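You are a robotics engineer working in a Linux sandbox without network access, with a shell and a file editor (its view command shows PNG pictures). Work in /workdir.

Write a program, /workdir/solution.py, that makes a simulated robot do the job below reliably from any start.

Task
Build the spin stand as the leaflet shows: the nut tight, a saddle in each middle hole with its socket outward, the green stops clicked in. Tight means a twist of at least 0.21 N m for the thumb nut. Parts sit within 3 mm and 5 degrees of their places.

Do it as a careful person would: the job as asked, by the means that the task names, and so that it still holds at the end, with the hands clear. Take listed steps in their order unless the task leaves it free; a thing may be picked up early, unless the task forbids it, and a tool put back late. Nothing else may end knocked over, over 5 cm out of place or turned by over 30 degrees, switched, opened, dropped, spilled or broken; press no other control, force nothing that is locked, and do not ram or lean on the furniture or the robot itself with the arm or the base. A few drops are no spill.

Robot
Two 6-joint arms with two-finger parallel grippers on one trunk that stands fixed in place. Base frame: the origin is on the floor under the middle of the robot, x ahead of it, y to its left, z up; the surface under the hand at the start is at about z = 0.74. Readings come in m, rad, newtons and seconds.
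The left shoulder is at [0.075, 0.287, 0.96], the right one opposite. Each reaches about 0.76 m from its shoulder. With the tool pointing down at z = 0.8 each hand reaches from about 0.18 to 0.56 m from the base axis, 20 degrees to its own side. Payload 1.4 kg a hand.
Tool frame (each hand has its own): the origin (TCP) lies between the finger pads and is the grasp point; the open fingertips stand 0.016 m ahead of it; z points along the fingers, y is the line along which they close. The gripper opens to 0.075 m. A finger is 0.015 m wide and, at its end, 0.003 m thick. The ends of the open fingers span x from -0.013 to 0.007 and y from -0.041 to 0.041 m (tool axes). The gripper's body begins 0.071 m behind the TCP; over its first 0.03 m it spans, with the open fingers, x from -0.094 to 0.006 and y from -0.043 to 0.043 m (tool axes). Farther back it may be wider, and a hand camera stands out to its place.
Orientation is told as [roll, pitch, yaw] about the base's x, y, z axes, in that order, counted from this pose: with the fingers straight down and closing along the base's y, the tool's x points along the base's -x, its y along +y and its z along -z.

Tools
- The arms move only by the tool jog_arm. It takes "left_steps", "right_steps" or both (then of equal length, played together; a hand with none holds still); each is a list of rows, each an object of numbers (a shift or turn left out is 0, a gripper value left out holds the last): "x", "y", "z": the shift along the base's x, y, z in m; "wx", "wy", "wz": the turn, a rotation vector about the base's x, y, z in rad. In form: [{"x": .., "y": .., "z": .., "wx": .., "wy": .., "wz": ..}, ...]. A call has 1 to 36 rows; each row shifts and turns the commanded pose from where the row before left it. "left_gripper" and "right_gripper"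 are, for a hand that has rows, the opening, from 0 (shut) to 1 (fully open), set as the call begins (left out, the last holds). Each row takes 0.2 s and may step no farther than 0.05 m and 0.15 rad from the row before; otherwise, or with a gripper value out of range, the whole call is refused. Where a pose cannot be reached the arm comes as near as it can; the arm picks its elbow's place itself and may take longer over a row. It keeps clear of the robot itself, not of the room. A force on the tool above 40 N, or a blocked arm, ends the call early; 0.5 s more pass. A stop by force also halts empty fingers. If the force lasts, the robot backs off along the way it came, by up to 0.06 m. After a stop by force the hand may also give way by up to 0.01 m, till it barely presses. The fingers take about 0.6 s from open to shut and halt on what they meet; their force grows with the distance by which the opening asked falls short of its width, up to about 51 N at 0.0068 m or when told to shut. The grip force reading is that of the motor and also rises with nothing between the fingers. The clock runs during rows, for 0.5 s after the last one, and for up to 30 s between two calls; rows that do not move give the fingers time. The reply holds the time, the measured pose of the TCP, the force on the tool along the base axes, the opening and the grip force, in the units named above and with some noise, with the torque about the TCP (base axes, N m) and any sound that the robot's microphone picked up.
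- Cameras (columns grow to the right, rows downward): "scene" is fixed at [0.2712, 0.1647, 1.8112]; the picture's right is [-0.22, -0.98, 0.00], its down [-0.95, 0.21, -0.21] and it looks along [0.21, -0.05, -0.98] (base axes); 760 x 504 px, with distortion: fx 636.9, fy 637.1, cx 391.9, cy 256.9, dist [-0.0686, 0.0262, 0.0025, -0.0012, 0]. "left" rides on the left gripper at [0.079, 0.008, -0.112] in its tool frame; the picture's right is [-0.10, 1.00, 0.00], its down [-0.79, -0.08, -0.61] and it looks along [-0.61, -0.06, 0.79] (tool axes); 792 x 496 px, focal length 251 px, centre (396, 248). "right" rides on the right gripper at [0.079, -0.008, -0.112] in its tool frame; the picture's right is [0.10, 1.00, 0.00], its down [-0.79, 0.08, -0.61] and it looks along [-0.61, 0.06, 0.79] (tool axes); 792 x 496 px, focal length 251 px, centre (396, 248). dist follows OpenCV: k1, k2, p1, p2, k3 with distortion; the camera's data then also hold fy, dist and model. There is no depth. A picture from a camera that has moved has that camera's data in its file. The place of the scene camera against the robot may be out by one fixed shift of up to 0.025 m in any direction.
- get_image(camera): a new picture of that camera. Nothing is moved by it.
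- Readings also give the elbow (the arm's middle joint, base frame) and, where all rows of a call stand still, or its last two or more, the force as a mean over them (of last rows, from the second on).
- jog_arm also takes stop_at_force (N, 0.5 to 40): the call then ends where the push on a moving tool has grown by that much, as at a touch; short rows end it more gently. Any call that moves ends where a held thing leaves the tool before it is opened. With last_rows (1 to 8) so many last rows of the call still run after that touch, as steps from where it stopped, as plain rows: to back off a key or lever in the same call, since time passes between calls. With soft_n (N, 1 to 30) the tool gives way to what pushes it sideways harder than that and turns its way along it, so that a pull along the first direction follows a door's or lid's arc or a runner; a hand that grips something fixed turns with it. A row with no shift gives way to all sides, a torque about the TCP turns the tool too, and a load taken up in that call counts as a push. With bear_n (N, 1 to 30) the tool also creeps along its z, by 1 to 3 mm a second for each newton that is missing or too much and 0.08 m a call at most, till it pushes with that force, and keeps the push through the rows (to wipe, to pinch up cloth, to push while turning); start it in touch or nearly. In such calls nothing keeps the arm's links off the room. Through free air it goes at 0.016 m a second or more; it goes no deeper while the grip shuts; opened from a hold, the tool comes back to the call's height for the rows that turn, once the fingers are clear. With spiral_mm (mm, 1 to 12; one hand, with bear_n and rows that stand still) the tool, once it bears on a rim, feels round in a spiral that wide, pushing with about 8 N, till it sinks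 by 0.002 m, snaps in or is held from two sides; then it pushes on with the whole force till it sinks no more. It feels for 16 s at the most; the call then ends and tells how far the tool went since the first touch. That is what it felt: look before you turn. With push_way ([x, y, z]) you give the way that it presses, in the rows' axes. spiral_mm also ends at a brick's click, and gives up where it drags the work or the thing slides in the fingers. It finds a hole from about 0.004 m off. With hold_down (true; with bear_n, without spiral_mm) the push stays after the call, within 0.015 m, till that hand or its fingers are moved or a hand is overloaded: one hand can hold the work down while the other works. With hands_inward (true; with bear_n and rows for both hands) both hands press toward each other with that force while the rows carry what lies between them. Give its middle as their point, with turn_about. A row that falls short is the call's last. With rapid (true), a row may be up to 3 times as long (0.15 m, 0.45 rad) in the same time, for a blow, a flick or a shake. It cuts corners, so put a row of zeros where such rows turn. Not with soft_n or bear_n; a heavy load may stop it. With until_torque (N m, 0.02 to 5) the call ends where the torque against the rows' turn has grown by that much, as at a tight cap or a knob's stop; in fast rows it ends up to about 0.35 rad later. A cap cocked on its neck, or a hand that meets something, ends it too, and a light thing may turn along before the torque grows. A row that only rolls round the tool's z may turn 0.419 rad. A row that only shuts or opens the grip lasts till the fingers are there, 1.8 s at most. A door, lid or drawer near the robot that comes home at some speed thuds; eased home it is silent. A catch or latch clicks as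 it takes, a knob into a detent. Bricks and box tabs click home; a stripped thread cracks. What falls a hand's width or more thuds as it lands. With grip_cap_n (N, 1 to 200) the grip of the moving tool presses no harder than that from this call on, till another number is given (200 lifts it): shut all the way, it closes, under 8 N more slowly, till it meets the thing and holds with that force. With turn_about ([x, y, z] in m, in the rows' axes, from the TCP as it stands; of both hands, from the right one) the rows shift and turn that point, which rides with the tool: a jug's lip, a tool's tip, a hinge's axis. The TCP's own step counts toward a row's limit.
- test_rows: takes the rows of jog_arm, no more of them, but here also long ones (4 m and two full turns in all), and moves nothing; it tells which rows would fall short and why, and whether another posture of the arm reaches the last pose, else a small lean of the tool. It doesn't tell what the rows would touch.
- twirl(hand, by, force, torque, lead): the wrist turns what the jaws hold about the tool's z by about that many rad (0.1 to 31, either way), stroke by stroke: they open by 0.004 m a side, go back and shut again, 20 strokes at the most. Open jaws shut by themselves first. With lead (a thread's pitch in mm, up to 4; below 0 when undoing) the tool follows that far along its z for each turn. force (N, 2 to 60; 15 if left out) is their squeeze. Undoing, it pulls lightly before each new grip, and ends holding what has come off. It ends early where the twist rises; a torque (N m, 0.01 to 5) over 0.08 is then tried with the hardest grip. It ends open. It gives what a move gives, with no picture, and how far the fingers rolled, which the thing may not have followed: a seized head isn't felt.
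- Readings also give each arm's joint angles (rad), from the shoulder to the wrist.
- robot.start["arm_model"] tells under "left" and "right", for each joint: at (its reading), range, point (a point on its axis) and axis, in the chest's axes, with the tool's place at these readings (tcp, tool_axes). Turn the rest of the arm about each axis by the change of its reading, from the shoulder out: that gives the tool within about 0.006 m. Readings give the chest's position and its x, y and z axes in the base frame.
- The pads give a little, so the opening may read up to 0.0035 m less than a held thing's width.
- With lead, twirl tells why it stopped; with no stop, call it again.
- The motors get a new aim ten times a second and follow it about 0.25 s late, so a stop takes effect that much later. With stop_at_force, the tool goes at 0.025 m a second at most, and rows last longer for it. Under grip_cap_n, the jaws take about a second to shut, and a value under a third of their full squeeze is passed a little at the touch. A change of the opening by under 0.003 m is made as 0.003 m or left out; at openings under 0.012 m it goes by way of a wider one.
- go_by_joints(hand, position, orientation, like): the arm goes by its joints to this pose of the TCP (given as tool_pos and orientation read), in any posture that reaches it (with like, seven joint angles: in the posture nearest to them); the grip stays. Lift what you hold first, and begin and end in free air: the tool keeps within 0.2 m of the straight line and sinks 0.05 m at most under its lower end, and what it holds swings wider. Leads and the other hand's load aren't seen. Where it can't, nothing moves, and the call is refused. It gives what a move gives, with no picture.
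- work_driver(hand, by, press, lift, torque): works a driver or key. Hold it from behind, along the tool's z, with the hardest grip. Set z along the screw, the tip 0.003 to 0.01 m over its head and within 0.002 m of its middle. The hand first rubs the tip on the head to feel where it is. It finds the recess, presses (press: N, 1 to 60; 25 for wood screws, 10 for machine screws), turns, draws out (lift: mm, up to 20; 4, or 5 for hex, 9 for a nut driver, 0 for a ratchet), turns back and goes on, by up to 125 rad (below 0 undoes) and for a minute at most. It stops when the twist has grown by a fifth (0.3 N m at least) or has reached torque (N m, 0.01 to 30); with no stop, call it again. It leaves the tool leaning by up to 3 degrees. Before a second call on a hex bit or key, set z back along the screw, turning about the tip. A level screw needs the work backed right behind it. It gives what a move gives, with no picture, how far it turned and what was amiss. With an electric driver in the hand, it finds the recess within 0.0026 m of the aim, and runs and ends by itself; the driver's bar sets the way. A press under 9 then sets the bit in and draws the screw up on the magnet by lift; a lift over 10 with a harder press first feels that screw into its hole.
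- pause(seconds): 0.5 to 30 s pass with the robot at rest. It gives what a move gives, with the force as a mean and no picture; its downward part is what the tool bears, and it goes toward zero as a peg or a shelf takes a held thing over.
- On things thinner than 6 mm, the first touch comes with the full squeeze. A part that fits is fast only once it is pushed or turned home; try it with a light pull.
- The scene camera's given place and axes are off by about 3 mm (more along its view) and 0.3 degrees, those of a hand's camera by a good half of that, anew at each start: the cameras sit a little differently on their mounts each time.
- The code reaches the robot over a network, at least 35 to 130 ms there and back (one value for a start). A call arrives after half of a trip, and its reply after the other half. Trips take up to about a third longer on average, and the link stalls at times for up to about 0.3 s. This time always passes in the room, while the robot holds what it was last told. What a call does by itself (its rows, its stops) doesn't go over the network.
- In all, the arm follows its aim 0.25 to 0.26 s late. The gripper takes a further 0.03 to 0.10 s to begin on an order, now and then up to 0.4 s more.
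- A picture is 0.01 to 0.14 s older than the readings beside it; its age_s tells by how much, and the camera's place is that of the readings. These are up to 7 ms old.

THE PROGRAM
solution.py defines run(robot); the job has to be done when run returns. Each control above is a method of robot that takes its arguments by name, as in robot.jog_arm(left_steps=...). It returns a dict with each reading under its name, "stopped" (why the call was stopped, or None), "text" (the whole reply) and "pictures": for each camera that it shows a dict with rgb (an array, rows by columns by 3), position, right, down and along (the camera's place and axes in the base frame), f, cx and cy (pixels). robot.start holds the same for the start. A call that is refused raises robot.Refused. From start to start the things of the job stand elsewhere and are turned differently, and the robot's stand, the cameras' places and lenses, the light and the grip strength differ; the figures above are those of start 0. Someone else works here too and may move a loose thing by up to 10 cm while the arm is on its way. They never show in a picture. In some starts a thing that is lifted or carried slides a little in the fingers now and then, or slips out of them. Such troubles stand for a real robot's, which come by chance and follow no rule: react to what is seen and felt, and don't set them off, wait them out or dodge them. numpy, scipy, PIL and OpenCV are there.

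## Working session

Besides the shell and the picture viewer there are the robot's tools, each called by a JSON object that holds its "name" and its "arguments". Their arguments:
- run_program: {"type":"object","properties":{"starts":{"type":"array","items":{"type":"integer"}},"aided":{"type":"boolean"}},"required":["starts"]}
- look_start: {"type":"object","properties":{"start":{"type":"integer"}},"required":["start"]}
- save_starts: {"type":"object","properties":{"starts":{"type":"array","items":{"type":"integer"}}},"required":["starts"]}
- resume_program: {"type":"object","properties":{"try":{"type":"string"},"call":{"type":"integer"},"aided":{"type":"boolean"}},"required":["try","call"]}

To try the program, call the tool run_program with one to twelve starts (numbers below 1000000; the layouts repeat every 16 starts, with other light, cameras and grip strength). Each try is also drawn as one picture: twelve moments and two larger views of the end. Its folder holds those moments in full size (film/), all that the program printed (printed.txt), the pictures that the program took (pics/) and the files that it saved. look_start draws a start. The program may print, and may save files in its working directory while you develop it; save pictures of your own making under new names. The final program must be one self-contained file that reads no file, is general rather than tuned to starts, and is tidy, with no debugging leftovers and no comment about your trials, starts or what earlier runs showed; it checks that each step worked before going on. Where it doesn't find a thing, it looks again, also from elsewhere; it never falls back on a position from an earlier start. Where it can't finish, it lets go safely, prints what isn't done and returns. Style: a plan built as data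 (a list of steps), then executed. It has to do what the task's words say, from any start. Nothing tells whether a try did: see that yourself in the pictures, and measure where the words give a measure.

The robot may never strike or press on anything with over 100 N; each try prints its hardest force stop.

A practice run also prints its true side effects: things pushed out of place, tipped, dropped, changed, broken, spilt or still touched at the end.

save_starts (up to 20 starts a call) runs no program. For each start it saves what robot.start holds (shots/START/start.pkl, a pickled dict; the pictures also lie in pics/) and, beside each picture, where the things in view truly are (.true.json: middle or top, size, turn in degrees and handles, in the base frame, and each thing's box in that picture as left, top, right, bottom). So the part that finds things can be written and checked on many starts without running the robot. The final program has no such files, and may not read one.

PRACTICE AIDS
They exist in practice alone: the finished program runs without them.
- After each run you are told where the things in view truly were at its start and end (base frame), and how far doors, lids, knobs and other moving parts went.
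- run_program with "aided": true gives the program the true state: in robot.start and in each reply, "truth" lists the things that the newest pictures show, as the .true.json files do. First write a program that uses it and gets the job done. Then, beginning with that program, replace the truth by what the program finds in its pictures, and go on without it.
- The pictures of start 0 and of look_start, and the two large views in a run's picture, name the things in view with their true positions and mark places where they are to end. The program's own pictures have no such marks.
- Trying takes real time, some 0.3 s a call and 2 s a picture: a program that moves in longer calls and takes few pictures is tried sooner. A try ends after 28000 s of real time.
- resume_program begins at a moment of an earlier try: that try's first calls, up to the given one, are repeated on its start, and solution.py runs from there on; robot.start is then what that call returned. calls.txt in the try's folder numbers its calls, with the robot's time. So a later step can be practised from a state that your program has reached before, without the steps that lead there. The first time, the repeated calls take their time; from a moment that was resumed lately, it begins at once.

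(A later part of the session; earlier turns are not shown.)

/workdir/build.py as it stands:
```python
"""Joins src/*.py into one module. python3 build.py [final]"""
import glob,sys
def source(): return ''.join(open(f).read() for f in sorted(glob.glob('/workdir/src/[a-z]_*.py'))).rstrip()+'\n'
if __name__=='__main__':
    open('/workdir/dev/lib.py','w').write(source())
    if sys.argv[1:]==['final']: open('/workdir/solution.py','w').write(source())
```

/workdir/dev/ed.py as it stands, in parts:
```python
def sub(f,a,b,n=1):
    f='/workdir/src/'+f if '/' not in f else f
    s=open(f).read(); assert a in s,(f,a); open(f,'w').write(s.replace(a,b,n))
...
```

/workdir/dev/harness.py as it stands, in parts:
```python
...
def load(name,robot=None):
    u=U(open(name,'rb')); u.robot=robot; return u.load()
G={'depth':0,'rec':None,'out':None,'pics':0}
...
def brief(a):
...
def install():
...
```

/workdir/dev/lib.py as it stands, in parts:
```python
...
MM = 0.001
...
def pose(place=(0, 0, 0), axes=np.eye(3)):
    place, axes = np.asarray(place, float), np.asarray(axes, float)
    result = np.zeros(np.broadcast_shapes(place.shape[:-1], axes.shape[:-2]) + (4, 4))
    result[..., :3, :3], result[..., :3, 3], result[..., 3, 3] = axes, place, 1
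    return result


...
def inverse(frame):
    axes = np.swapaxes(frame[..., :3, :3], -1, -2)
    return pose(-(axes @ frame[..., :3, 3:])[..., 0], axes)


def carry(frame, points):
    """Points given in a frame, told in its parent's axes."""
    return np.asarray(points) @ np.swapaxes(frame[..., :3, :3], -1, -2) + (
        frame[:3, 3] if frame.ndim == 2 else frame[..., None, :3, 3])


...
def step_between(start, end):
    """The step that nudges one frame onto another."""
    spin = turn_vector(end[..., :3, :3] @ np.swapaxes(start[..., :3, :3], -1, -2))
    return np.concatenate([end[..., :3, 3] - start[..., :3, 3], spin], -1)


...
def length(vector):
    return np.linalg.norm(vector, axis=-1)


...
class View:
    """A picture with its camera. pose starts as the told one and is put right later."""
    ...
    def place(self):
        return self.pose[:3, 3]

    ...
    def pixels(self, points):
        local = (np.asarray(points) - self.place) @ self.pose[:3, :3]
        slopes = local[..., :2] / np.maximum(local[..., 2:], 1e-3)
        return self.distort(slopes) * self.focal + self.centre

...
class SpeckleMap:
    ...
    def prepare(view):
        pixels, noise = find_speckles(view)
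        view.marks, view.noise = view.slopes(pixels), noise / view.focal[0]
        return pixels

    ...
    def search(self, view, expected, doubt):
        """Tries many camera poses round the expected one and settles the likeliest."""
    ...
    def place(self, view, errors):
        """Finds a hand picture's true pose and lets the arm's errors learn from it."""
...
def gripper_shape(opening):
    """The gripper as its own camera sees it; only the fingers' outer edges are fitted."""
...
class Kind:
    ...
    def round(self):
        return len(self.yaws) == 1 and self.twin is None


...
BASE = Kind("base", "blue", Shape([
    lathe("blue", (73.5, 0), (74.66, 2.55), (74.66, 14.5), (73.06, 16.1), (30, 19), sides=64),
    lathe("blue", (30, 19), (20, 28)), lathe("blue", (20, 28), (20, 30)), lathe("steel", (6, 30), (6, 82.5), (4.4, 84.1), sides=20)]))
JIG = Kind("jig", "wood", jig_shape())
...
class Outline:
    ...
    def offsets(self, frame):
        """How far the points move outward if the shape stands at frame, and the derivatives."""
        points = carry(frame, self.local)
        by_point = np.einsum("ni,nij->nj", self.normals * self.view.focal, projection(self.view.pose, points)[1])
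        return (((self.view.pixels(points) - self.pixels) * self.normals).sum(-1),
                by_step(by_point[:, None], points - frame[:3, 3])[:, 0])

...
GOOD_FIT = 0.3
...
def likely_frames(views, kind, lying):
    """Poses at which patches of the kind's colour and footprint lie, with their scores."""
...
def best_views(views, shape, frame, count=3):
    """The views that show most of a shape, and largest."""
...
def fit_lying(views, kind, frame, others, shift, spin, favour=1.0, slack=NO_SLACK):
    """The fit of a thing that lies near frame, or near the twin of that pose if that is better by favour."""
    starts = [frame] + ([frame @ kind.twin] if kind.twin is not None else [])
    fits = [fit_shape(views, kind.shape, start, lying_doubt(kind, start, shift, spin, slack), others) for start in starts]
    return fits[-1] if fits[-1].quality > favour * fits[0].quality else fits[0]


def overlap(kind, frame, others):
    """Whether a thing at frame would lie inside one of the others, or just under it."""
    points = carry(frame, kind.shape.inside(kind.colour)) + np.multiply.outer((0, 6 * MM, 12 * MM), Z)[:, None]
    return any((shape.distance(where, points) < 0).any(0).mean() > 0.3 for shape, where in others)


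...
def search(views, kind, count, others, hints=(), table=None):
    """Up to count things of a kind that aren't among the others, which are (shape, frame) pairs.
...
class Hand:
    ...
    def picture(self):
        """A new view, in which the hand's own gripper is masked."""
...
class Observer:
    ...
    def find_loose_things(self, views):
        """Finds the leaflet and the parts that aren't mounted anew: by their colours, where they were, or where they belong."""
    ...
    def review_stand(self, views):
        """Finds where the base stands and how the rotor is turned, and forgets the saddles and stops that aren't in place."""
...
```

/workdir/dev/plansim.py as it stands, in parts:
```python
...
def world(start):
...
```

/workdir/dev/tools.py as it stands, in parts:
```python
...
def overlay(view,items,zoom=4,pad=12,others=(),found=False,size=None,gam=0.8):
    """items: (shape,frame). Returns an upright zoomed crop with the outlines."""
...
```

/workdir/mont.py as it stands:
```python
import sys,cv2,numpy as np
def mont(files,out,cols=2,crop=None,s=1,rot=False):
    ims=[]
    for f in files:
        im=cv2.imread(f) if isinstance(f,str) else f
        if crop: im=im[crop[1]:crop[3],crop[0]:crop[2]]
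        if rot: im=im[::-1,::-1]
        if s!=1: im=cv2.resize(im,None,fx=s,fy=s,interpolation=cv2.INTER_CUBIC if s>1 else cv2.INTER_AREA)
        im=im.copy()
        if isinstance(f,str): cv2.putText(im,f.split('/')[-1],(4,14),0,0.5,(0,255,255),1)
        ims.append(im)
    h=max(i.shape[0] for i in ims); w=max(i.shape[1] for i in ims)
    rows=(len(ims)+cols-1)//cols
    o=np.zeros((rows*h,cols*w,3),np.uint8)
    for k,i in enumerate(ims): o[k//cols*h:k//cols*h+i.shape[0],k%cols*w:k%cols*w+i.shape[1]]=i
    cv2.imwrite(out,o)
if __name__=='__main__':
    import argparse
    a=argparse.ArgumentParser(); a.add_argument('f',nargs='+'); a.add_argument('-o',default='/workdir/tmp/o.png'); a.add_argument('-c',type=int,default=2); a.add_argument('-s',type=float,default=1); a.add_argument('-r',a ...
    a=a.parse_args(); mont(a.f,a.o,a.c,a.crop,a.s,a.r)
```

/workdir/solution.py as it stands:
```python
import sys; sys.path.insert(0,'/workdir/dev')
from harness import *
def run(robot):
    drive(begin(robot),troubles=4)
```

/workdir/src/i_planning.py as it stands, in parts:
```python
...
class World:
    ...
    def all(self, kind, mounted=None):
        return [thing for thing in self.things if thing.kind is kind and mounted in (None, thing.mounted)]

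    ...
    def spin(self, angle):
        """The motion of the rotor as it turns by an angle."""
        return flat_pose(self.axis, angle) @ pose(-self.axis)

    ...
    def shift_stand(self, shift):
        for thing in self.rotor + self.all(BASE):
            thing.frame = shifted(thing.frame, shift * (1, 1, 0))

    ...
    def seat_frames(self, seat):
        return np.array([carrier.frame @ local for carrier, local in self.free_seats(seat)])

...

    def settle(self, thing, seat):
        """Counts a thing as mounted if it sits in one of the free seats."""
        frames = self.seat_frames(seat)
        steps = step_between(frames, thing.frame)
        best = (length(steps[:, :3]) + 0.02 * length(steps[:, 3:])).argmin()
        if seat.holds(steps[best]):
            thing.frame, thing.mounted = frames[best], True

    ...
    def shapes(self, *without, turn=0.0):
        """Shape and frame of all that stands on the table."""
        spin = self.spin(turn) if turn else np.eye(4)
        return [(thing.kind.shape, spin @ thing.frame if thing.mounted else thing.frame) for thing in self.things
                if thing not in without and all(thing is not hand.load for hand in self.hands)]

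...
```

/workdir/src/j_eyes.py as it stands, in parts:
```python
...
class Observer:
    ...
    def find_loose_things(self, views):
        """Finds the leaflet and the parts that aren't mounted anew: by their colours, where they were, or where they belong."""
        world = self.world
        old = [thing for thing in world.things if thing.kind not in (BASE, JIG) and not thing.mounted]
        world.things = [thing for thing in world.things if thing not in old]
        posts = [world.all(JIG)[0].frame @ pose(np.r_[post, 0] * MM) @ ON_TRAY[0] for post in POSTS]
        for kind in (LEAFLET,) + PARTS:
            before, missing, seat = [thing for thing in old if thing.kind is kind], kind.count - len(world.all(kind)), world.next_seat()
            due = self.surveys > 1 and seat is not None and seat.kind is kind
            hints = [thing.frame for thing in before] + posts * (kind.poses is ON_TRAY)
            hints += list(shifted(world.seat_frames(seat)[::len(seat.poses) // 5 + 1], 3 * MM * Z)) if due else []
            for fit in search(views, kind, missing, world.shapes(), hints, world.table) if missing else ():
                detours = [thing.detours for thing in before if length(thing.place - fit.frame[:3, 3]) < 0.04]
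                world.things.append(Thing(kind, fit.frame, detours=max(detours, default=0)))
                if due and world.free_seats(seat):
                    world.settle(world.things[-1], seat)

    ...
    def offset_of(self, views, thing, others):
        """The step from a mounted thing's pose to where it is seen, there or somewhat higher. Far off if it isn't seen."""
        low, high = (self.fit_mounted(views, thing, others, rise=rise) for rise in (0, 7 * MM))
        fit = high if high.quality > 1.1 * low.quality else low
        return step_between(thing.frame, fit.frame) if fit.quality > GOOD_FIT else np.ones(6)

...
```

```bash
cd /workdir; cat dev/rec.py dev/tools.py; for r in runs/028_*; do echo $r; grep -E "=== state t|TROUBLE|SURPRISE|ERROR" $r/trace.txt | cut -c1-150; ls $r/*.pkl | xargs -n1 basename | tr '\n' ' '; echo; done
```

```text
"""Development only: logs every call and its reply (pictures are saved by the tool itself)."""
import os; os.environ['OMP_NUM_THREADS']='1'; os.environ['OPENBLAS_NUM_THREADS']='1'
import pickle,time,copy
def strip(r):
    r=dict(r)
    if r.get('pictures'): r['pictures']={k:{a:b for a,b in c.items() if a!='rgb'} for k,c in r['pictures'].items()}
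    return r
class Rec:
    def __init__(s,robot):
        s.r=robot; s.start=robot.start; s.Refused=robot.Refused; s.n=0; s.f=open('log.pkl','wb'); s.put('start',{},robot.start)
    def put(s,*a): pickle.dump((s.n,a[0],a[1],strip(a[2])),s.f); s.f.flush()
    def note(s,**kw): s.put('note',kw,{})
    def __getattr__(s,n):
        if n.startswith('_'): raise AttributeError(n)
        def f(**kw):
            s.n+=1; r=getattr(s.r,n)(**kw); s.put(n,kw,r); return r
        return f
    def __reduce__(s): return (type(None),())
def read_log(run):
    import glob
    out=[]; f=open(f'/workdir/runs/{run}/log.pkl','rb')
    while True:
        try: out.append(pickle.load(f))
        except (EOFError,pickle.UnpicklingError): break
    files=sorted(glob.glob(f'/workdir/runs/{run}/pics/*.png'),key=lambda p:int(os.path.basename(p).split('_')[0]))
    for cam in ('scene','left','right'):
        F=[p for p in files if p.endswith(cam+'.png')]; C=[e[3]['pictures'][cam] for e in out if cam in (e[3].get('pictures') or {})]
        for p,c in zip(F[len(F)-len(C):],C): c['file']=p
    return out
def picture(run,entry,cam=None):
    import cv2
    n,name,kw,r=entry; cam=cam or kw['camera']; c=dict(r['pictures'][cam]); c['rgb']=cv2.imread(c['file'])[...,::-1].copy(); return c
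import os; os.environ['OMP_NUM_THREADS']='1'; os.environ['OPENBLAS_NUM_THREADS']='1'
import sys,time,pickle,json; sys.path.insert(0,'/workdir/dev'); sys.path.insert(0,'/workdir')
from lib import *
from mont import mont
np.set_printoptions(precision=4,suppress=True,linewidth=200)
def overlay(view,items,zoom=4,pad=12,others=(),found=False,size=None,gam=0.8):
    """items: (shape,frame). Returns an upright zoomed crop with the outlines."""
    L=[Outline(view,s,f,[o for o in items if o[0] is not s]+list(others),1.5) for s,f in items]
    P=np.vstack([view.pixels(carry(f,s.corners)) for s,f in items])
    lo=np.clip(P.min(0)-pad,0,view.size-8).astype(int); hi=np.clip(P.max(0)+pad,lo+8,view.size).astype(int)
    if size: zoom=size/max(hi-lo)
    im=(255*(view.rgb[lo[1]:hi[1],lo[0]:hi[0],::-1]/255.)**gam).astype(np.uint8)
    im=cv2.resize(im,None,fx=zoom,fy=zoom,interpolation=cv2.INTER_CUBIC)
    for l in L:
        for p,r in zip(l.pixels,l.rim):
            q=((p-lo+0.5)*zoom-0.5).round().astype(int)
            if 0<=q[0]<im.shape[1] and 0<=q[1]<im.shape[0]: im[q[1]:q[1]+1+(zoom>5),q[0]:q[0]+1+(zoom>5)]=(255,0,255) if r else (255,255,0)
    return im[::-1,::-1].copy() if view.side else im
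def load004(run):
    log=pickle.load(open(f'/workdir/runs/{run}/log.pkl','rb')); st=log[0][2]
    err={h:ArmErrors(h,inverse(read_tool(st,h))@View(st['pictures'][h]).told) for h in ['left','right']}
    V=[View(r['pictures'][kw['camera']],None if kw['camera']=='scene' else kw['camera']) for n,kw,r in log if n=='get_image']
    M=SpeckleMap(V[0])
    for v in V[1:]: M.place(v,err[v.side])
    V=[V[0]]+[v for v in V[1:] if v.side and v.hits]
    M.refine(V,err)
    return V,M,err
def truth(start): return json.load(open(f'/workdir/shots/{start%16}/pics/000_scene.true.json'))['things']
runs/028_start17
 280    TROUBLE the black arm slipped out of the fingers
 280   TROUBLE the black arm slipped out of the fingers
 280  TROUBLE the black arm slipped out of the fingers
 280 === state t1 at call 280 cpu 43
 310      TROUBLE the black arm is not where it was
 310     TROUBLE the black arm is not where it was
 310    TROUBLE the black arm is not where it was
 310   TROUBLE the black arm is not where it was
 310  TROUBLE the black arm is not where it was
 310 === state t2 at call 310 cpu 61
 348      TROUBLE the black arm lies otherwise
 348     TROUBLE the black arm lies otherwise
 348    TROUBLE the black arm lies otherwise
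 354      TROUBLE the black arm lies otherwise
 354     TROUBLE the black arm lies otherwise
 354    TROUBLE the black arm lies otherwise
 360      TROUBLE the black arm lies otherwise
 360     TROUBLE the black arm lies otherwise
 360    TROUBLE the black arm lies otherwise
 366      TROUBLE the black arm lies otherwise
 366     TROUBLE the black arm lies otherwise
 366    TROUBLE the black arm lies otherwise
 381    TROUBLE the right arm fell short: stopped in row 1 (right hand): the force on the tool passed its limit at 40 N (the readings are from after t
 381   TROUBLE the right arm fell short: stopped in row 1 (right hand): the force on the tool passed its limit at 40 N (the readings are from after th
 381  TROUBLE the right arm fell short: stopped in row 1 (right hand): the force on the tool passed its limit at 40 N (the readings are from after the
 381 === state t3 at call 381 cpu 81
 383  TROUBLE the right arm fell short: stopped in row 4 (right hand): the force on the tool passed its limit at 47 N (the readings are from after the
 383 === state t4 at call 383 cpu 81
log.pkl state_m1.pkl state_m2.pkl state_m3.pkl state_m4.pkl state_m5.pkl state_survey0.pkl state_survey1.pkl state_survey2.pkl state_t1.pkl state_t2.pkl state_t3.pkl state_t4.pkl 
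runs/028_start18
 157      TROUBLE the red hub lies otherwise
 157     TROUBLE the red hub lies otherwise
 157    TROUBLE the red hub lies otherwise
 252   TROUBLE the silver arm doesn't go into its place
 252  TROUBLE the silver arm doesn't go into its place
 252 === state t1 at call 252 cpu 46
 380    TROUBLE the right arm fell short: out of reach
 380   TROUBLE the right arm fell short: out of reach
 380  TROUBLE the right arm fell short: out of reach
 380 === state t2 at call 380 cpu 74
 616 === state tighten2 at call 616 cpu 105
 623      TROUBLE the saddle is not where it was
 623     TROUBLE the saddle is not where it was
 623    TROUBLE the saddle is not where it was
 623   TROUBLE the saddle is not where it was
 623  TROUBLE the saddle is not where it was
 623 === state t3 at call 623 cpu 106
 730   TROUBLE no saddle in sight
 730  TROUBLE no saddle in sight
 730 === state t4 at call 730 cpu 121
log.pkl state_m1.pkl state_m10.pkl state_m11.pkl state_m2.pkl state_m3.pkl state_m4.pkl state_m5.pkl state_m6.pkl state_m7.pkl state_m8.pkl state_m9.pkl state_make_room0.pkl state_survey0.pkl state_survey1.pkl state_survey2.pkl state_survey3.pkl state_t1.pkl state_t2.pkl state_t3.pkl state_t4.pkl state_tighten2.pkl 
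runs/028_start21
 113    TROUBLE the right hand's goal is not as planned
 113   TROUBLE the right hand's goal is not as planned
 113  TROUBLE the right hand's goal is not as planned
 113 === state t1 at call 113 cpu 25
 161    TROUBLE the right hand's goal is not as planned
 161   TROUBLE the right hand's goal is not as planned
 161  TROUBLE the right hand's goal is not as planned
 161 === state t2 at call 161 cpu 45
 310    TROUBLE the silver arm slipped out of the fingers
 310   TROUBLE the silver arm slipped out of the fingers
 310  TROUBLE the silver arm slipped out of the fingers
 310 === state t3 at call 310 cpu 73
 336   TROUBLE no silver arm in sight
 336  TROUBLE no silver arm in sight
 336 === state t4 at call 336 cpu 94
log.pkl state_m1.pkl state_m2.pkl state_m3.pkl state_m4.pkl state_survey0.pkl state_survey1.pkl state_survey2.pkl state_survey3.pkl state_t1.pkl state_t2.pkl state_t3.pkl state_t4.pkl 
runs/028_start22
 244    TROUBLE the right hand's goal is not as planned
 244   TROUBLE the right hand's goal is not as planned
 244  TROUBLE the right hand's goal is not as planned
 244 === state t1 at call 244 cpu 41
 282      TROUBLE the black arm is not where it was
 282     TROUBLE the black arm is not where it was
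 282    TROUBLE the black arm is not where it was
 282   TROUBLE the black arm is not where it was
 282  TROUBLE the black arm is not where it was
 282 === state t2 at call 282 cpu 61
 466 === state tighten2 at call 466 cpu 87
 644    TROUBLE the right arm fell short: out of reach
 644   TROUBLE the right arm fell short: out of reach
 644  TROUBLE the right arm fell short: out of reach
 644 === state t3 at call 644 cpu 103
 751   TROUBLE the green stop doesn't go into its place
 751  TROUBLE the green stop doesn't go into its place
 751 === state t4 at call 751 cpu 119
log.pkl state_m1.pkl state_m10.pkl state_m11.pkl state_m12.pkl state_m13.pkl state_m2.pkl state_m3.pkl state_m4.pkl state_m5.pkl state_m6.pkl state_m7.pkl state_m8.pkl state_m9.pkl state_survey0.pkl state_survey1.pkl state_survey2.pkl state_survey3.pkl state_t1.pkl state_t2.pkl state_t3.pkl state_t4.pkl state_tighten2.pkl 
runs/028_start23
 161      TROUBLE the silver arm is not where it was
 161     TROUBLE the silver arm is not where it was
 161    TROUBLE the silver arm is not where it was
 161   TROUBLE the silver arm is not where it was
 161  TROUBLE the silver arm is not where it was
 161 === state t1 at call 161 cpu 33
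 189      TROUBLE the silver arm is not where it was
 189     TROUBLE the silver arm is not where it was
 189    TROUBLE the silver arm is not where it was
 189   TROUBLE the silver arm is not where it was
 189  TROUBLE the silver arm is not where it was
 189 === state t2 at call 189 cpu 50
 217      TROUBLE the left hand's goal is not as planned
 217     TROUBLE the left hand's goal is not as planned
 217    TROUBLE the left hand's goal is not as planned
 219      TROUBLE the left hand's goal is not as planned
 219     TROUBLE the left hand's goal is not as planned
 219    TROUBLE the left hand's goal is not as planned
 221      TROUBLE the left hand's goal is not as planned
 221     TROUBLE the left hand's goal is not as planned
 221    TROUBLE the left hand's goal is not as planned
 223      TROUBLE the left hand's goal is not as planned
 223     TROUBLE the left hand's goal is not as planned
 223    TROUBLE the left hand's goal is not as planned
 225      TROUBLE the left hand's goal is not as planned
 225     TROUBLE the left hand's goal is not as planned
 225    TROUBLE the left hand's goal is not as planned
 227      TROUBLE the left hand's goal is not as planned
 227     TROUBLE the left hand's goal is not as planned
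 227    TROUBLE the left hand's goal is not as planned
 241      TROUBLE the left hand's goal is not as planned
 241     TROUBLE the left hand's goal is not as planned
 241    TROUBLE the left hand's goal is not as planned
 243      TROUBLE the left hand's goal is not as planned
 243     TROUBLE the left hand's goal is not as planned
 243    TROUBLE the left hand's goal is not as planned
 245      TROUBLE the left hand's goal is not as planned
 245     TROUBLE the left hand's goal is not as planned
 245    TROUBLE the left hand's goal is not as planned
 247      TROUBLE the left hand's goal is not as planned
 247     TROUBLE the left hand's goal is not as planned
 247    TROUBLE the left hand's goal is not as planned
 249      TROUBLE the left hand's goal is not as planned
 249     TROUBLE the left hand's goal is not as planned
 249    TROUBLE the left hand's goal is not as planned
 249   TROUBLE no good grip on the silver arm
 249  TROUBLE no good grip on the silver arm
 249 === state t3 at call 249 cpu 94
 281      TROUBLE the silver arm is not where it was
 281     TROUBLE the silver arm is not where it was
 281    TROUBLE the silver arm is not where it was
 281   TROUBLE the silver arm is not where it was
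 281  TROUBLE the silver arm is not where it was
 281 === state t4 at call 281 cpu 111
log.pkl state_m1.pkl state_m2.pkl state_m3.pkl state_m4.pkl state_survey0.pkl state_survey1.pkl state_survey2.pkl state_survey3.pkl state_t1.pkl state_t2.pkl state_t3.pkl state_t4.pkl 
runs/028_start29
 167      TROUBLE the left hand's goal is not as planned
 167     TROUBLE the left hand's goal is not as planned
 167    TROUBLE the left hand's goal is not as planned
 169      TROUBLE the left hand's goal is not as planned
 169     TROUBLE the left hand's goal is not as planned
 169    TROUBLE the left hand's goal is not as planned
 171      TROUBLE the left hand's goal is not as planned
 171     TROUBLE the left hand's goal is not as planned
 171    TROUBLE the left hand's goal is not as planned
 173      TROUBLE the left hand's goal is not as planned
 173     TROUBLE the left hand's goal is not as planned
 173    TROUBLE the left hand's goal is not as planned
 175      TROUBLE the left hand's goal is not as planned
 175     TROUBLE the left hand's goal is not as planned
 175    TROUBLE the left hand's goal is not as planned
 177      TROUBLE the left hand's goal is not as planned
 177     TROUBLE the left hand's goal is not as planned
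 177    TROUBLE the left hand's goal is not as planned
 179      TROUBLE the left hand's goal is not as planned
 179     TROUBLE the left hand's goal is not as planned
 179    TROUBLE the left hand's goal is not as planned
 181      TROUBLE the left hand's goal is not as planned
 181     TROUBLE the left hand's goal is not as planned
 181    TROUBLE the left hand's goal is not as planned
 183      TROUBLE the left hand's goal is not as planned
 183     TROUBLE the left hand's goal is not as planned
 183    TROUBLE the left hand's goal is not as planned
 185      TROUBLE the left hand's goal is not as planned
 185     TROUBLE the left hand's goal is not as planned
 185    TROUBLE the left hand's goal is not as planned
 187      TROUBLE the left hand's goal is not as planned
 187     TROUBLE the left hand's goal is not as planned
 187    TROUBLE the left hand's goal is not as planned
 189      TROUBLE the left hand's goal is not as planned
 189     TROUBLE the left hand's goal is not as planned
 189    TROUBLE the left hand's goal is not as planned
 189   TROUBLE no good grip on the silver arm
 189  TROUBLE no good grip on the silver arm
 189 === state t1 at call 189 cpu 61
 217      TROUBLE the left hand's goal is not as planned
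 217     TROUBLE the left hand's goal is not as planned
 217    TROUBLE the left hand's goal is not as planned
 219      TROUBLE the left hand's goal is not as planned
 219     TROUBLE the left hand's goal is not as planned
 219    TROUBLE the left hand's goal is not as planned
 221      TROUBLE the left hand's goal is not as planned
 221     TROUBLE the left hand's goal is not as planned
 221    TROUBLE the left hand's goal is not as planned
 223      TROUBLE the left hand's goal is not as planned
 223     TROUBLE the left hand's goal is not as planned
 223    TROUBLE the left hand's goal is not as planned
 225      TROUBLE the left hand's goal is not as planned
 225     TROUBLE the left hand's goal is not as planned
 225    TROUBLE the left hand's goal is not as planned
 227      TROUBLE the left hand's goal is not as planned
 227     TROUBLE the left hand's goal is not as planned
 227    TROUBLE the left hand's goal is not as planned
 255      TROUBLE the left hand's goal is not as planned
 255     TROUBLE the left hand's goal is not as planned
 255    TROUBLE the left hand's goal is not as planned
 257      TROUBLE the left hand's goal is not as planned
 257     TROUBLE the left hand's goal is not as planned
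 257    TROUBLE the left hand's goal is not as planned
 259      TROUBLE the left hand's goal is not as planned
 259     TROUBLE the left hand's goal is not as planned
 259    TROUBLE the left hand's goal is not as planned
 261      TROUBLE the left hand's goal is not as planned
 261     TROUBLE the left hand's goal is not as planned
 261    TROUBLE the left hand's goal is not as planned
 263      TROUBLE the left hand's goal is not as planned
 263     TROUBLE the left hand's goal is not as planned
 263    TROUBLE the left hand's goal is not as planned
 263   TROUBLE no good grip on the silver arm
 263  TROUBLE no good grip on the silver arm
 263 === state t2 at call 263 cpu 99
 291      TROUBLE the left hand's goal is not as planned
 291     TROUBLE the left hand's goal is not as planned
 291    TROUBLE the left hand's goal is not as planned
 293      TROUBLE the left hand's goal is not as planned
 293     TROUBLE the left hand's goal is not as planned
 293    TROUBLE the left hand's goal is not as planned
 295      TROUBLE the left hand's goal is not as planned
 295     TROUBLE the left hand's goal is not as planned
 295    TROUBLE the left hand's goal is not as planned
 297      TROUBLE the left hand's goal is not as planned
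 297     TROUBLE the left hand's goal is not as planned
 297    TROUBLE the left hand's goal is not as planned
 299      TROUBLE the left hand's goal is not as planned
 299     TROUBLE the left hand's goal is not as planned
 299    TROUBLE the left hand's goal is not as planned
 301      TROUBLE the left hand's goal is not as planned
 301     TROUBLE the left hand's goal is not as planned
 301    TROUBLE the left hand's goal is not as planned
 303      TROUBLE the left hand's goal is not as planned
 303     TROUBLE the left hand's goal is not as planned
 303    TROUBLE the left hand's goal is not as planned
 305      TROUBLE the left hand's goal is not as planned
 305     TROUBLE the left hand's goal is not as planned
 305    TROUBLE the left hand's goal is not as planned
 307      TROUBLE the left hand's goal is not as planned
 307     TROUBLE the left hand's goal is not as planned
 307    TROUBLE the left hand's goal is not as planned
 309      TROUBLE the left hand's goal is not as planned
 309     TROUBLE the left hand's goal is not as planned
 309    TROUBLE the left hand's goal is not as planned
 311      TROUBLE the left hand's goal is not as planned
 311     TROUBLE the left hand's goal is not as planned
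 311    TROUBLE the left hand's goal is not as planned
 313      TROUBLE the left hand's goal is not as planned
 313     TROUBLE the left hand's goal is not as planned
 313    TROUBLE the left hand's goal is not as planned
 313   TROUBLE no good grip on the silver arm
 313  TROUBLE no good grip on the silver arm
 313 === state t3 at call 313 cpu 135
 341      TROUBLE the left hand's goal is not as planned
 341     TROUBLE the left hand's goal is not as planned
 341    TROUBLE the left hand's goal is not as planned
 343      TROUBLE the left hand's goal is not as planned
 343     TROUBLE the left hand's goal is not as planned
 343    TROUBLE the left hand's goal is not as planned
 345      TROUBLE the left hand's goal is not as planned
 345     TROUBLE the left hand's goal is not as planned
 345    TROUBLE the left hand's goal is not as planned
 347      TROUBLE the left hand's goal is not as planned
 347     TROUBLE the left hand's goal is not as planned
 347    TROUBLE the left hand's goal is not as planned
 349      TROUBLE the left hand's goal is not as planned
 349     TROUBLE the left hand's goal is not as planned
 349    TROUBLE the left hand's goal is not as planned
 351      TROUBLE the left hand's goal is not as planned
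 351     TROUBLE the left hand's goal is not as planned
 351    TROUBLE the left hand's goal is not as planned
 353      TROUBLE the left hand's goal is not as planned
 353     TROUBLE the left hand's goal is not as planned
 353    TROUBLE the left hand's goal is not as planned
 355      TROUBLE the left hand's goal is not as planned
 355     TROUBLE the left hand's goal is not as planned
 355    TROUBLE the left hand's goal is not as planned
 357      TROUBLE the left hand's goal is not as planned
 357     TROUBLE the left hand's goal is not as planned
 357    TROUBLE the left hand's goal is not as planned
 359      TROUBLE the left hand's goal is not as planned
 359     TROUBLE the left hand's goal is not as planned
 359    TROUBLE the left hand's goal is not as planned
 361      TROUBLE the left hand's goal is not as planned
 361     TROUBLE the left hand's goal is not as planned
 361    TROUBLE the left hand's goal is not as planned
 363      TROUBLE the left hand's goal is not as planned
 363     TROUBLE the left hand's goal is not as planned
 363    TROUBLE the left hand's goal is not as planned
 363   TROUBLE no good grip on the silver arm
 363  TROUBLE no good grip on the silver arm
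 363 === state t4 at call 363 cpu 176
log.pkl state_m1.pkl state_m2.pkl state_m3.pkl state_m4.pkl state_make_room0.pkl state_survey0.pkl state_survey1.pkl state_survey2.pkl state_survey3.pkl state_t1.pkl state_t2.pkl state_t3.pkl state_t4.pkl 
```

```bash
cd /workdir; cat > dev/resurvey.py <<'EOF'
"""resurvey.py RUN n : redo the survey after trouble n from its logged pictures"""
import sys; sys.path.insert(0,'/workdir/dev')
from harness import *
import harness,ov,time
def masked(v,B,n):
    h=[h for h in B.hands if h.side==v.side][0]
    v.gripper=gripper_shape(n['opening']); tool=v.told@inverse(h.errors.eye)
    for solid in v.gripper.solids:
        corners=np.clip(v.pixels(carry(tool,solid.corners)),-3000,3000).astype(np.int32)
        cv2.fillConvexPoly(v.hidden,cv2.convexHull(corners),1)
    v.hidden=cv2.dilate(v.hidden,np.ones((5,5),np.uint8))
    B.map.place(v,h.errors); v.tool=v.pose@inverse(h.errors.eye); return v
def survey_views(run,n):
    B=load(f'/workdir/runs/{run}/state_t{n}.pkl'); E=load(f'/workdir/runs/{run}/state_survey{n}.pkl')
    V,N,F=ov.views(run); calls=[c for c in V if B.call<c<=E.call]
    s=[c for c in calls if V[c][2]['camera']=='scene'][-1]
    sv=View(picture(run,V[s])); E.map.prepare(sv); sv.pose=E.scene_pose
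    views=[sv]+[masked(View(picture(run,V[c]),N[c]['side']),E,N[c]) for c in calls if c>s]
    for h in B.hands: h.setbacks=[]; h.load=None; h.busy=False
    B.surveys+=1
    return B,[v for v in views if v.side is None or v.hits]
if __name__=='__main__':
    class R: n=0
    run,n=sys.argv[1:3]
    B,views=survey_views(run,n)
    G['rec']=R; G['out']=sys.stdout; install()
    print('before',[brief(t)+'*'*t.mounted for t in B.world.things]); t=time.time()
    B.review_stand(views); B.find_loose_things(views)
    print('after',[brief(t)+'*'*t.mounted for t in B.world.things],time.time()-t)
EOF
python3 build.py; cd dev; (python3 resurvey.py 028_start17 1 2>&1 | cut -c1-420; python3 resurvey.py 028_start23 1 2>&1 | cut -c1-420 | tail -16)
```

```text
before ['base@[470 161   0]', 'jig@[471 160   0]', 'leaflet@[724 126   3]', 'red hub@[470 161  44]*', 'silver arm@[470 161  94]*', 'black arm@[641  -8  13]', 'saddle@[305  36   0]', 'saddle@[443 375   0]', 'saddle@[523 499   0]', 'saddle@[562 306   0]', 'green stop@[665 -14   8]', 'green stop@[ 327 -117    8]', 'green stop@[367 149   8]', 'green stop@[ 675 -191    8]', 'clamp disc@[565 -36  18]', 'bearing ring@[470 1
   0 review_stand .
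Traceback (most recent call last):
  File "/workdir/dev/resurvey.py", line 28, in <module>
    B.review_stand(views); B.find_loose_things(views)
    ~~~~~~~~~~~~~~^^^^^^^
  File "/workdir/dev/harness.py", line 42, in g
    r=f(s,*a,**k)
  File "/workdir/dev/lib.py", line 1954, in review_stand
    for fit in search(views, BASE, 1, [], [world.all(BASE)[0].frame]):
               ~~~~~~^^^^^^^^^^^^^^^^^^^^^^^^^^^^^^^^^^^^^^^^^^^^^^^^
  File "/workdir/dev/harness.py", line 82, in search
    r=s0(views,kind,count,others,hints,table); say('search',kind.name,count,*[f'{brief(Thing(kind,f.frame))} q{f.quality:.2f}' for f in r]); return r
  File "/workdir/dev/lib.py", line 1142, in search
    fit = fit_lying(chosen, kind, frame, others, 25 * MM if kind is LEAFLET else 3 * MM, spin, favour, slack)
  File "/workdir/dev/lib.py", line 1109, in fit_lying
    fits = [fit_shape(views, kind.shape, start, lying_doubt(kind, start, shift, spin, slack), others) for start in starts]
            ~~~~~~~~~^^^^^^^^^^^^^^^^^^^^^^^^^^^^^^^^^^^^^^^^^^^^^^^^^^^^^^^^^^^^^^^^^^^^^^^^^^^^^^^^
  File "/workdir/dev/harness.py", line 55, in fit
    if len(views)>1 and sys._getframe(2).f_code.co_namein('offset_of','trial_'): say(f'  fit review {names[id(shape)]} q{r.quality:.2f} n{r.points} d{st(step_between(frame,r.frame))}')
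                        ^^^^^^^^^^^^^^^^^^^^^^^^^^^^^^^^^
AttributeError: 'code' object has no attribute 'co_namein'. Did you mean: 'co_name'?
  File "/workdir/dev/harness.py", line 42, in g
    r=f(s,*a,**k)
  File "/workdir/dev/lib.py", line 1954, in review_stand
    for fit in search(views, BASE, 1, [], [world.all(BASE)[0].frame]):
               ~~~~~~^^^^^^^^^^^^^^^^^^^^^^^^^^^^^^^^^^^^^^^^^^^^^^^^
  File "/workdir/dev/harness.py", line 82, in search
    r=s0(views,kind,count,others,hints,table); say('search',kind.name,count,*[f'{brief(Thing(kind,f.frame))} q{f.quality:.2f}' for f in r]); return r
  File "/workdir/dev/lib.py", line 1142, in search
    fit = fit_lying(chosen, kind, frame, others, 25 * MM if kind is LEAFLET else 3 * MM, spin, favour, slack)
  File "/workdir/dev/lib.py", line 1109, in fit_lying
    fits = [fit_shape(views, kind.shape, start, lying_doubt(kind, start, shift, spin, slack), others) for start in starts]
            ~~~~~~~~~^^^^^^^^^^^^^^^^^^^^^^^^^^^^^^^^^^^^^^^^^^^^^^^^^^^^^^^^^^^^^^^^^^^^^^^^^^^^^^^^
  File "/workdir/dev/harness.py", line 55, in fit
    if len(views)>1 and sys._getframe(2).f_code.co_namein('offset_of','trial_'): say(f'  fit review {names[id(shape)]} q{r.quality:.2f} n{r.points} d{st(step_between(frame,r.frame))}')
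                        ^^^^^^^^^^^^^^^^^^^^^^^^^^^^^^^^^
AttributeError: 'code' object has no attribute 'co_namein'. Did you mean: 'co_name'?
```

```bash
cd /workdir/dev; (python3 resurvey.py 028_start18 3 2>&1 | cut -c1-420; python3 resurvey.py 028_start22 3 2>&1 | cut -c1-420 | tail -36)
```

```text
before ['base@[464 166   0]', 'jig@[465 165   0]', 'red hub@[464 166  44]*', 'bearing ring@[464 166  40]*', 'bearing ring@[464 166  30]*', 'ball cage@[464 166  34]*', 'silver arm@[464 166  94]*', 'leaflet@[723 163   5]', 'black arm@[464 166  94]*', 'saddle@[559 315   0]', 'saddle@[503 407   0]', 'saddle@[439 486   0]', 'green stop@[ 326 -137    8]', 'green stop@[395  13   8]', 'green stop@[602 163   8]', 'green stop@
   0 review_stand .
Traceback (most recent call last):
  File "/workdir/dev/resurvey.py", line 28, in <module>
    B.review_stand(views); B.find_loose_things(views)
    ~~~~~~~~~~~~~~^^^^^^^
  File "/workdir/dev/harness.py", line 42, in g
    r=f(s,*a,**k)
  File "/workdir/dev/lib.py", line 1954, in review_stand
    for fit in search(views, BASE, 1, [], [world.all(BASE)[0].frame]):
               ~~~~~~^^^^^^^^^^^^^^^^^^^^^^^^^^^^^^^^^^^^^^^^^^^^^^^^
  File "/workdir/dev/harness.py", line 82, in search
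    r=s0(views,kind,count,others,hints,table); say('search',kind.name,count,*[f'{brief(Thing(kind,f.frame))} q{f.quality:.2f}' for f in r]); return r
  File "/workdir/dev/lib.py", line 1142, in search
    fit = fit_lying(chosen, kind, frame, others, 25 * MM if kind is LEAFLET else 3 * MM, spin, favour, slack)
  File "/workdir/dev/lib.py", line 1109, in fit_lying
    fits = [fit_shape(views, kind.shape, start, lying_doubt(kind, start, shift, spin, slack), others) for start in starts]
            ~~~~~~~~~^^^^^^^^^^^^^^^^^^^^^^^^^^^^^^^^^^^^^^^^^^^^^^^^^^^^^^^^^^^^^^^^^^^^^^^^^^^^^^^^
  File "/workdir/dev/harness.py", line 55, in fit
    if len(views)>1 and sys._getframe(2).f_code.co_namein('offset_of','trial_'): say(f'  fit review {names[id(shape)]} q{r.quality:.2f} n{r.points} d{st(step_between(frame,r.frame))}')
                        ^^^^^^^^^^^^^^^^^^^^^^^^^^^^^^^^^
AttributeError: 'code' object has no attribute 'co_namein'. Did you mean: 'co_name'?
before ['base@[458 105   0]', 'jig@[459 105   0]', 'red hub@[458 105  44]*', 'silver arm@[458 105  94]*', 'bearing ring@[458 105  30]*', 'bearing ring@[458 105  40]*', 'ball cage@[458 105  34]*', 'leaflet@[709 111   3]', 'black arm@[458 105  94]*', 'saddle@[400 187  94]*', 'saddle@[516  24  95]*', 'saddle@[539 163  95]*', 'saddle@[376  47  94]*', 'green stop@[366  40 104]*', 'green stop@[ 325 -234    8]', 'green stop
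   0 review_stand .
Traceback (most recent call last):
  File "/workdir/dev/resurvey.py", line 28, in <module>
    B.review_stand(views); B.find_loose_things(views)
    ~~~~~~~~~~~~~~^^^^^^^
  File "/workdir/dev/harness.py", line 42, in g
    r=f(s,*a,**k)
  File "/workdir/dev/lib.py", line 1954, in review_stand
    for fit in search(views, BASE, 1, [], [world.all(BASE)[0].frame]):
               ~~~~~~^^^^^^^^^^^^^^^^^^^^^^^^^^^^^^^^^^^^^^^^^^^^^^^^
  File "/workdir/dev/harness.py", line 82, in search
    r=s0(views,kind,count,others,hints,table); say('search',kind.name,count,*[f'{brief(Thing(kind,f.frame))} q{f.quality:.2f}' for f in r]); return r
  File "/workdir/dev/lib.py", line 1142, in search
    fit = fit_lying(chosen, kind, frame, others, 25 * MM if kind is LEAFLET else 3 * MM, spin, favour, slack)
  File "/workdir/dev/lib.py", line 1109, in fit_lying
    fits = [fit_shape(views, kind.shape, start, lying_doubt(kind, start, shift, spin, slack), others) for start in starts]
            ~~~~~~~~~^^^^^^^^^^^^^^^^^^^^^^^^^^^^^^^^^^^^^^^^^^^^^^^^^^^^^^^^^^^^^^^^^^^^^^^^^^^^^^^^
  File "/workdir/dev/harness.py", line 55, in fit
    if len(views)>1 and sys._getframe(2).f_code.co_namein('offset_of','trial_'): say(f'  fit review {names[id(shape)]} q{r.quality:.2f} n{r.points} d{st(step_between(frame,r.frame))}')
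                        ^^^^^^^^^^^^^^^^^^^^^^^^^^^^^^^^^
AttributeError: 'code' object has no attribute 'co_namein'. Did you mean: 'co_name'?
```

```bash
cd /workdir/dev; sed -i "s/co_namein('offset_of','trial_')/co_name in ('offset_of','trial_')/" harness.py; sed -i "s/print('before',\[brief(t)+'\*'\*t.mounted for t in B.world.things\]); t=time.time()/b0=[brief(t)+'*'*t.mounted for t in B.world.things]; t=time.time()/; s/print('after',.*/b1=[brief(t)+'*'*t.mounted for t in B.world.things]; print('mounted before',[b for b in b0 if '*' in b]); print('after',[b for b in b1 if '*' in b],time.time()-t)/" resurvey.py; (python3 resurvey.py 028_start17 1 2>&1 | cut -c1-420|tail -22; python3 resurvey.py 028_start23 1 2>&1 | cut -c1-420 | tail -16) > /tmp/a.txt &  (python3 resurvey.py 028_start18 3 2>&1 | cut -c1-420|tail -14; python3 resurvey.py 028_start22 3 2>&1 | cut -c1-520 | tail -26) > /tmp/b.txt; wait; cat /tmp/a.txt /tmp/b.txt
```

```text
   0 review_stand .
   0  search base 1 base@[470 161   0] q0.39
   0 search leaflet 1 leaflet@[726 125  -1] q0.55
   0 search black arm 1 black arm@[ 664 -453   -1] q0.32
   0 search saddle 4 saddle@[523 499   0] q0.81 saddle@[562 306   0] q0.76 saddle@[443 375   0] q0.74 saddle@[305  36   0] q0.74
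   0 search green stop 4 green stop@[367 149   8] q0.74 green stop@[ 327 -117    8] q0.73 green stop@[ 675 -190    8] q0.71 green stop@[665 -14   8] q0.70
   0 search clamp disc 1 clamp disc@[565 -36  18] q0.76
   0 search thumb nut 1 thumb nut@[ 536 -190    0] q0.78
mounted before ['red hub@[470 161  44]*', 'silver arm@[470 161  94]*', 'bearing ring@[470 161  40]*', 'bearing ring@[470 161  30]*', 'ball cage@[470 161  34]*']
after ['red hub@[470 161  44]*', 'silver arm@[470 161  94]*', 'bearing ring@[470 161  40]*', 'bearing ring@[470 161  30]*', 'ball cage@[470 161  34]*'] 14.744316577911377
   0 review_stand .
   0  search base 1
   0 search leaflet 1 leaflet@[740  88   2] q0.60
   0 search silver arm 1 silver arm@[670 259   0] q0.38
   0 search black arm 1 black arm@[ 631 -112   13] q0.77
   0 search saddle 4 saddle@[515 249   0] q0.82 saddle@[396 432   0] q0.81 saddle@[474 312   0] q0.81 saddle@[329 -50   0] q0.65
   0 search green stop 4 green stop@[ 368 -261    8] q0.75 green stop@[583  35   8] q0.72 green stop@[ 513 -254    8] q0.72 green stop@[ 403 -141    8] q0.71
   0 search clamp disc 1 clamp disc@[ 557 -139   18] q0.70
   0 search thumb nut 1 thumb nut@[407 -64   0] q0.76
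mounted before ['red hub@[460  57  44]*', 'bearing ring@[460  57  40]*', 'bearing ring@[460  57  30]*', 'ball cage@[460  57  34]*']
after ['red hub@[460  57  44]*', 'bearing ring@[460  57  40]*', 'bearing ring@[460  57  30]*', 'ball cage@[460  57  34]*'] 16.983113288879395
   0 review_stand .
   0  search base 1 base@[463 168   0] q0.35
   0 search leaflet 1 leaflet@[724 165   2] q0.62
   0 search saddle 4 saddle@[439 487   0] q0.85 saddle@[558 315   0] q0.84 saddle@[503 408   0] q0.81
   0 search green stop 4 green stop@[404 -28   8] q0.77 green stop@[ 326 -137    8] q0.76 green stop@[602 162   8] q0.74 green stop@[395  13   8] q0.72
mounted before ['red hub@[464 166  44]*', 'bearing ring@[464 166  40]*', 'bearing ring@[464 166  30]*', 'ball cage@[464 166  34]*', 'silver arm@[464 166  94]*', 'black arm@[464 166  94]*', 'clamp disc@[464 166 104]*', 'thumb nut@[464 166 108]*']
after ['red hub@[464 168  44]*', 'bearing ring@[464 168  40]*', 'bearing ring@[463 168  30]*', 'ball cage@[463 168  34]*', 'silver arm@[464 168  94]*', 'black arm@[464 168  94]*', 'clamp disc@[464 168 104]*', 'thumb nut@[464 168 108]*'] 9.492068767547607
   0 review_stand .
   0  search base 1 base@[461 106   0] q0.37
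   0  offset_of . saddle@[434 203  94] .
   0   -> [-3.5378  0.2839  1.1213]mm [-0.2892  0.0093  2.1391]deg
   0  offset_of . saddle@[488  10  95] .
   0   -> [3.8428 1.7785 0.5611]mm [-0.2239 -0.1779  1.9231]deg
   0  offset_of . saddle@[557 133  95] .
   0   -> [0.6344 0.9148 0.5598]mm [ 0.1341 -0.5415 -0.1016]deg
   0  offset_of . saddle@[364  80  94] .
   0   -> [ 0.3213 -0.0808  0.9917]mm [ 0.0989 -0.3670 -0.1361]deg
   0  offset_of . green stop@[352  76 104] .
   0   -> [ 0.2573 -0.2664  1.7315]mm [0.0592 1.3971 0.6084]deg
   0 search leaflet 1 leaflet@[710 111   3] q0.54
   0 search saddle 2 saddle@[491  12  95] q0.89 saddle@[431 203  95] q0.85
   0 search green stop 3 green stop@[691  -8   8] q0.79 green stop@[ 325 -234    8] q0.78 green stop@[397 -45   8] q0.73
mounted before ['red hub@[458 105  44]*', 'silver arm@[458 105  94]*', 'bearing ring@[458 105  30]*', 'bearing ring@[458 105  40]*', 'ball cage@[458 105  34]*', 'black arm@[458 105  94]*', 'saddle@[400 187  94]*', 'saddle@[516  24  95]*', 'saddle@[539 163  95]*', 'saddle@[376  47  94]*', 'green stop@[366  40 104]*', 'clamp disc@[458 105 104]*', 'thumb nut@[458 105 108]*']
after ['red hub@[461 106  44]*', 'silver arm@[461 106  94]*', 'bearing ring@[461 106  30]*', 'bearing ring@[461 106  40]*', 'ball cage@[461 106  34]*', 'black arm@[461 106  94]*', 'saddle@[557 133  95]*', 'saddle@[364  80  94]*', 'green stop@[352  76 104]*', 'clamp disc@[461 106 104]*', 'thumb nut@[461 106 108]*'] 10.006367921829224
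```

```bash
cd /workdir; cat dev/ed.py; python3 - <<'EOF'
import sys; sys.path.insert(0,'/workdir/dev')
from ed import *
sub('i_planning.py','''    def settle(self, thing, seat):
        """Counts a thing as mounted if it sits in one of the free seats."""
        frames = self.seat_frames(seat)
        steps = step_between(frames, thing.frame)
''','''    def offsets(self, frames, seen):
        """The steps from poses on the rotor to a seen one, less what the arms' play on the hub accounts for."""
        spokes = frames[..., :3, 3] - self.axis
        play = np.cross(spokes, seen[:3, 3] - self.axis)[..., 2] / np.maximum(length(spokes[..., :2]), 0.09) ** 2
        return step_between(self.spin(np.clip(play, -0.06, 0.06)) @ frames, seen)

    def settle(self, thing, seat):
        """Counts a thing as mounted if it sits in one of the free seats."""
        frames = self.seat_frames(seat)
        steps = self.offsets(frames, thing.frame)
''')
sub('j_eyes.py','return step_between(thing.frame, fit.frame) if fit.quality > GOOD_FIT else np.ones(6)','return self.world.offsets(thing.frame, fit.frame) if fit.quality > GOOD_FIT else np.ones(6)')
sub('j_eyes.py','''        world = self.world
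        for fit in search(views, BASE, 1, [], [world.all(BASE)[0].frame]):
            world.shift_stand(fit.frame[:3, 3] - world.axis)
''','''        world, base = self.world, self.world.all(BASE)[0]
        for _ in range(2):
            for fit in search(views, BASE, 1, world.shapes(base, *world.all(JIG)), [base.frame]):
                world.shift_stand(fit.frame[:3, 3] - world.axis)
''')
EOF
python3 build.py; cd dev; (python3 resurvey.py 028_start23 1 2>&1 | cut -c1-320 | grep -E "base|after|Error") > /tmp/a.txt &  (python3 resurvey.py 028_start22 3 2>&1 | cut -c1-320 | grep -E "base|after|->|Error") > /tmp/b.txt; wait; cat /tmp/a.txt /tmp/b.txt; ls ../runs/028_start23 ../runs/028_start23/film | head -40; grep -n -i "base" ../runs/028_start23/*.txt | grep -v trace | cut -c1-300 | head
```

```text
def sub(f,a,b,n=1):
    f='/workdir/src/'+f if '/' not in f else f
    s=open(f).read(); assert a in s,(f,a); open(f,'w').write(s.replace(a,b,n))
def between(f,a,b,new):
    f='/workdir/src/'+f if '/' not in f else f
    s=open(f).read(); i=s.index(a); j=s.index(b,i+1) if b else len(s); open(f,'w').write(s[:i]+new+s[j:])
   0  search base 1
   0  search base 1
after ['red hub@[460  57  44]*', 'bearing ring@[460  57  40]*', 'bearing ring@[460  57  30]*', 'ball cage@[460  57  34]*'] 16.254615306854248
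   0  search base 1 base@[461 106  -1] q0.46
   0  search base 1 base@[461 106  -1] q0.47
   0   -> [-0.4129  1.4723  1.1240]mm [-0.2889  0.0077  0.1565]deg
   0   -> [-0.2253  0.8282  0.5578]mm [-0.2249 -0.1936 -0.4007]deg
   0   -> [0.7088 0.1985 0.5559]mm [ 0.1275 -0.5443 -0.6506]deg
   0   -> [0.1417 0.0387 0.9952]mm [ 0.0880 -0.3587 -0.0686]deg
   0   -> [0.0504 0.0138 1.7274]mm [-0.0019  1.3693  0.5561]deg
after ['red hub@[461 106  44]*', 'silver arm@[461 106  94]*', 'bearing ring@[461 106  30]*', 'bearing ring@[461 106  40]*', 'ball cage@[461 106  34]*', 'black arm@[461 106  94]*', 'saddle@[434 203  94]*', 'saddle@[488  10  95]*', 'saddle@[557 133  95]*', 'saddle@[365  80  94]*', 'green stop@[352  76 104]*', 'clamp disc
../runs/028_start23:
calls.txt
film
film.png
log.pkl
pics
printed.txt
solution.py
state_m1.pkl
state_m2.pkl
state_m3.pkl
state_m4.pkl
state_survey0.pkl
state_survey1.pkl
state_survey2.pkl
state_survey3.pkl
state_t1.pkl
state_t2.pkl
state_t3.pkl
state_t4.pkl
trace.txt

../runs/028_start23/film:
00_0s.png
01_20s.png
02_65s.png
03_91s.png
04_120s.png
05_155s.png
06_197s.png
07_247s.png
08_316s.png
09_377s.png
10_482s.png
11_561s.png
```

```bash
cd /workdir/dev; cat > /tmp/t.py <<'EOF'
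import sys; sys.path.insert(0,'/workdir/dev')
from resurvey import *
from tools import overlay,mont
B,views=survey_views('028_start23',1)
w=B.world; base=w.all(BASE)[0]
oth=w.shapes(base,*w.all(JIG))
L=sorted(likely_frames(views,BASE,BASE.poses[0]),key=lambda g:-g[0])[:3]
print([(round(float(s),2),f[:3,3]*1e3,overlap(BASE,f,oth)) for s,f in L], base.place*1e3)
ims=[]
for f in (L[0][1],base.frame):
    ch=best_views(views,BASE.shape,f,4)
    fit=fit_lying(ch,BASE,f,oth,3*MM,0.2); print(fit.quality,fit.frame[:3,3]*1e3)
    fit=fit_lying(ch,BASE,fit.frame,oth,1.5*MM,0.2); print(fit.quality,fit.frame[:3,3]*1e3)
    ims+=[overlay(v,[(BASE.shape,fit.frame)],size=300,others=oth) for v in ch]
mont(ims,'/workdir/tmp/o.png',4)
EOF
python3 /tmp/t.py
```

```text
[(0.66, array([674.0000, 294.0000, 740.0000]), False)] [460.1529  57.4016 739.6464]
0.12950753597394132 [686.6072 295.4644 740.2555]
0.158172814016134 [689.3701 294.1299 740.4044]
0.0005889649431902624 [460.3943  57.3993 739.6498]
0.0005586081961267124 [460.4240  57.3937 739.6522]
```

View /workdir/tmp/o.png

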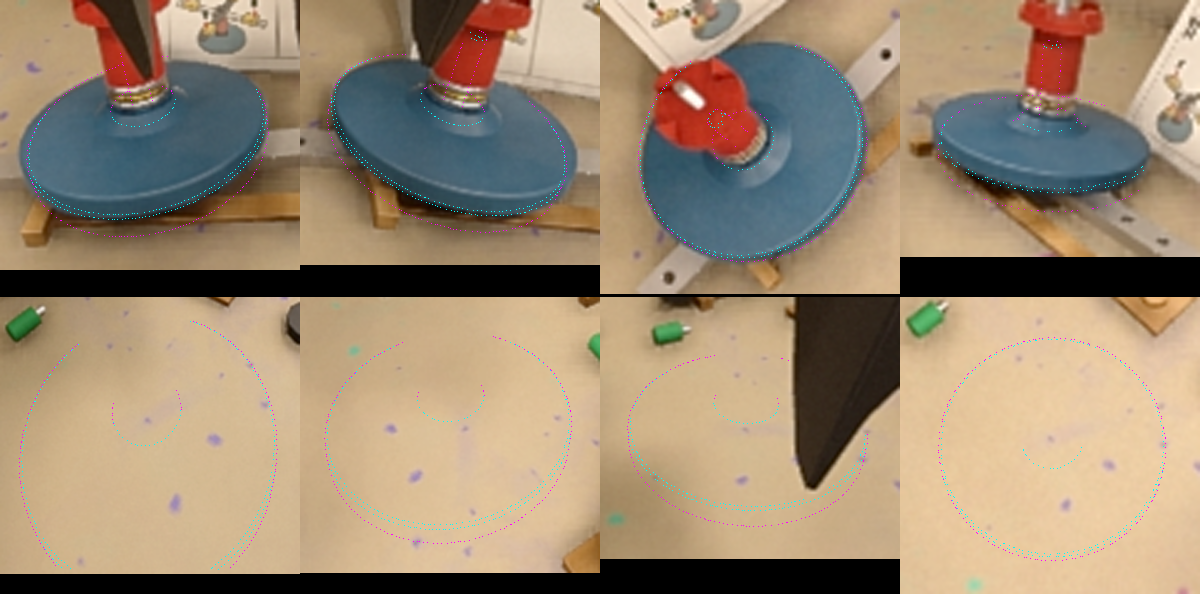

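```bash
cd /workdir; python3 build.py; cp -r src src_029; cat solution.py; free -m | head -2
```

```text
import sys; sys.path.insert(0,'/workdir/dev')
from harness import *
def run(robot):
    drive(begin(robot),troubles=4)
               total        used        free      shared  buff/cache   available
Mem:            3984         335        3493          13         384        3649
```

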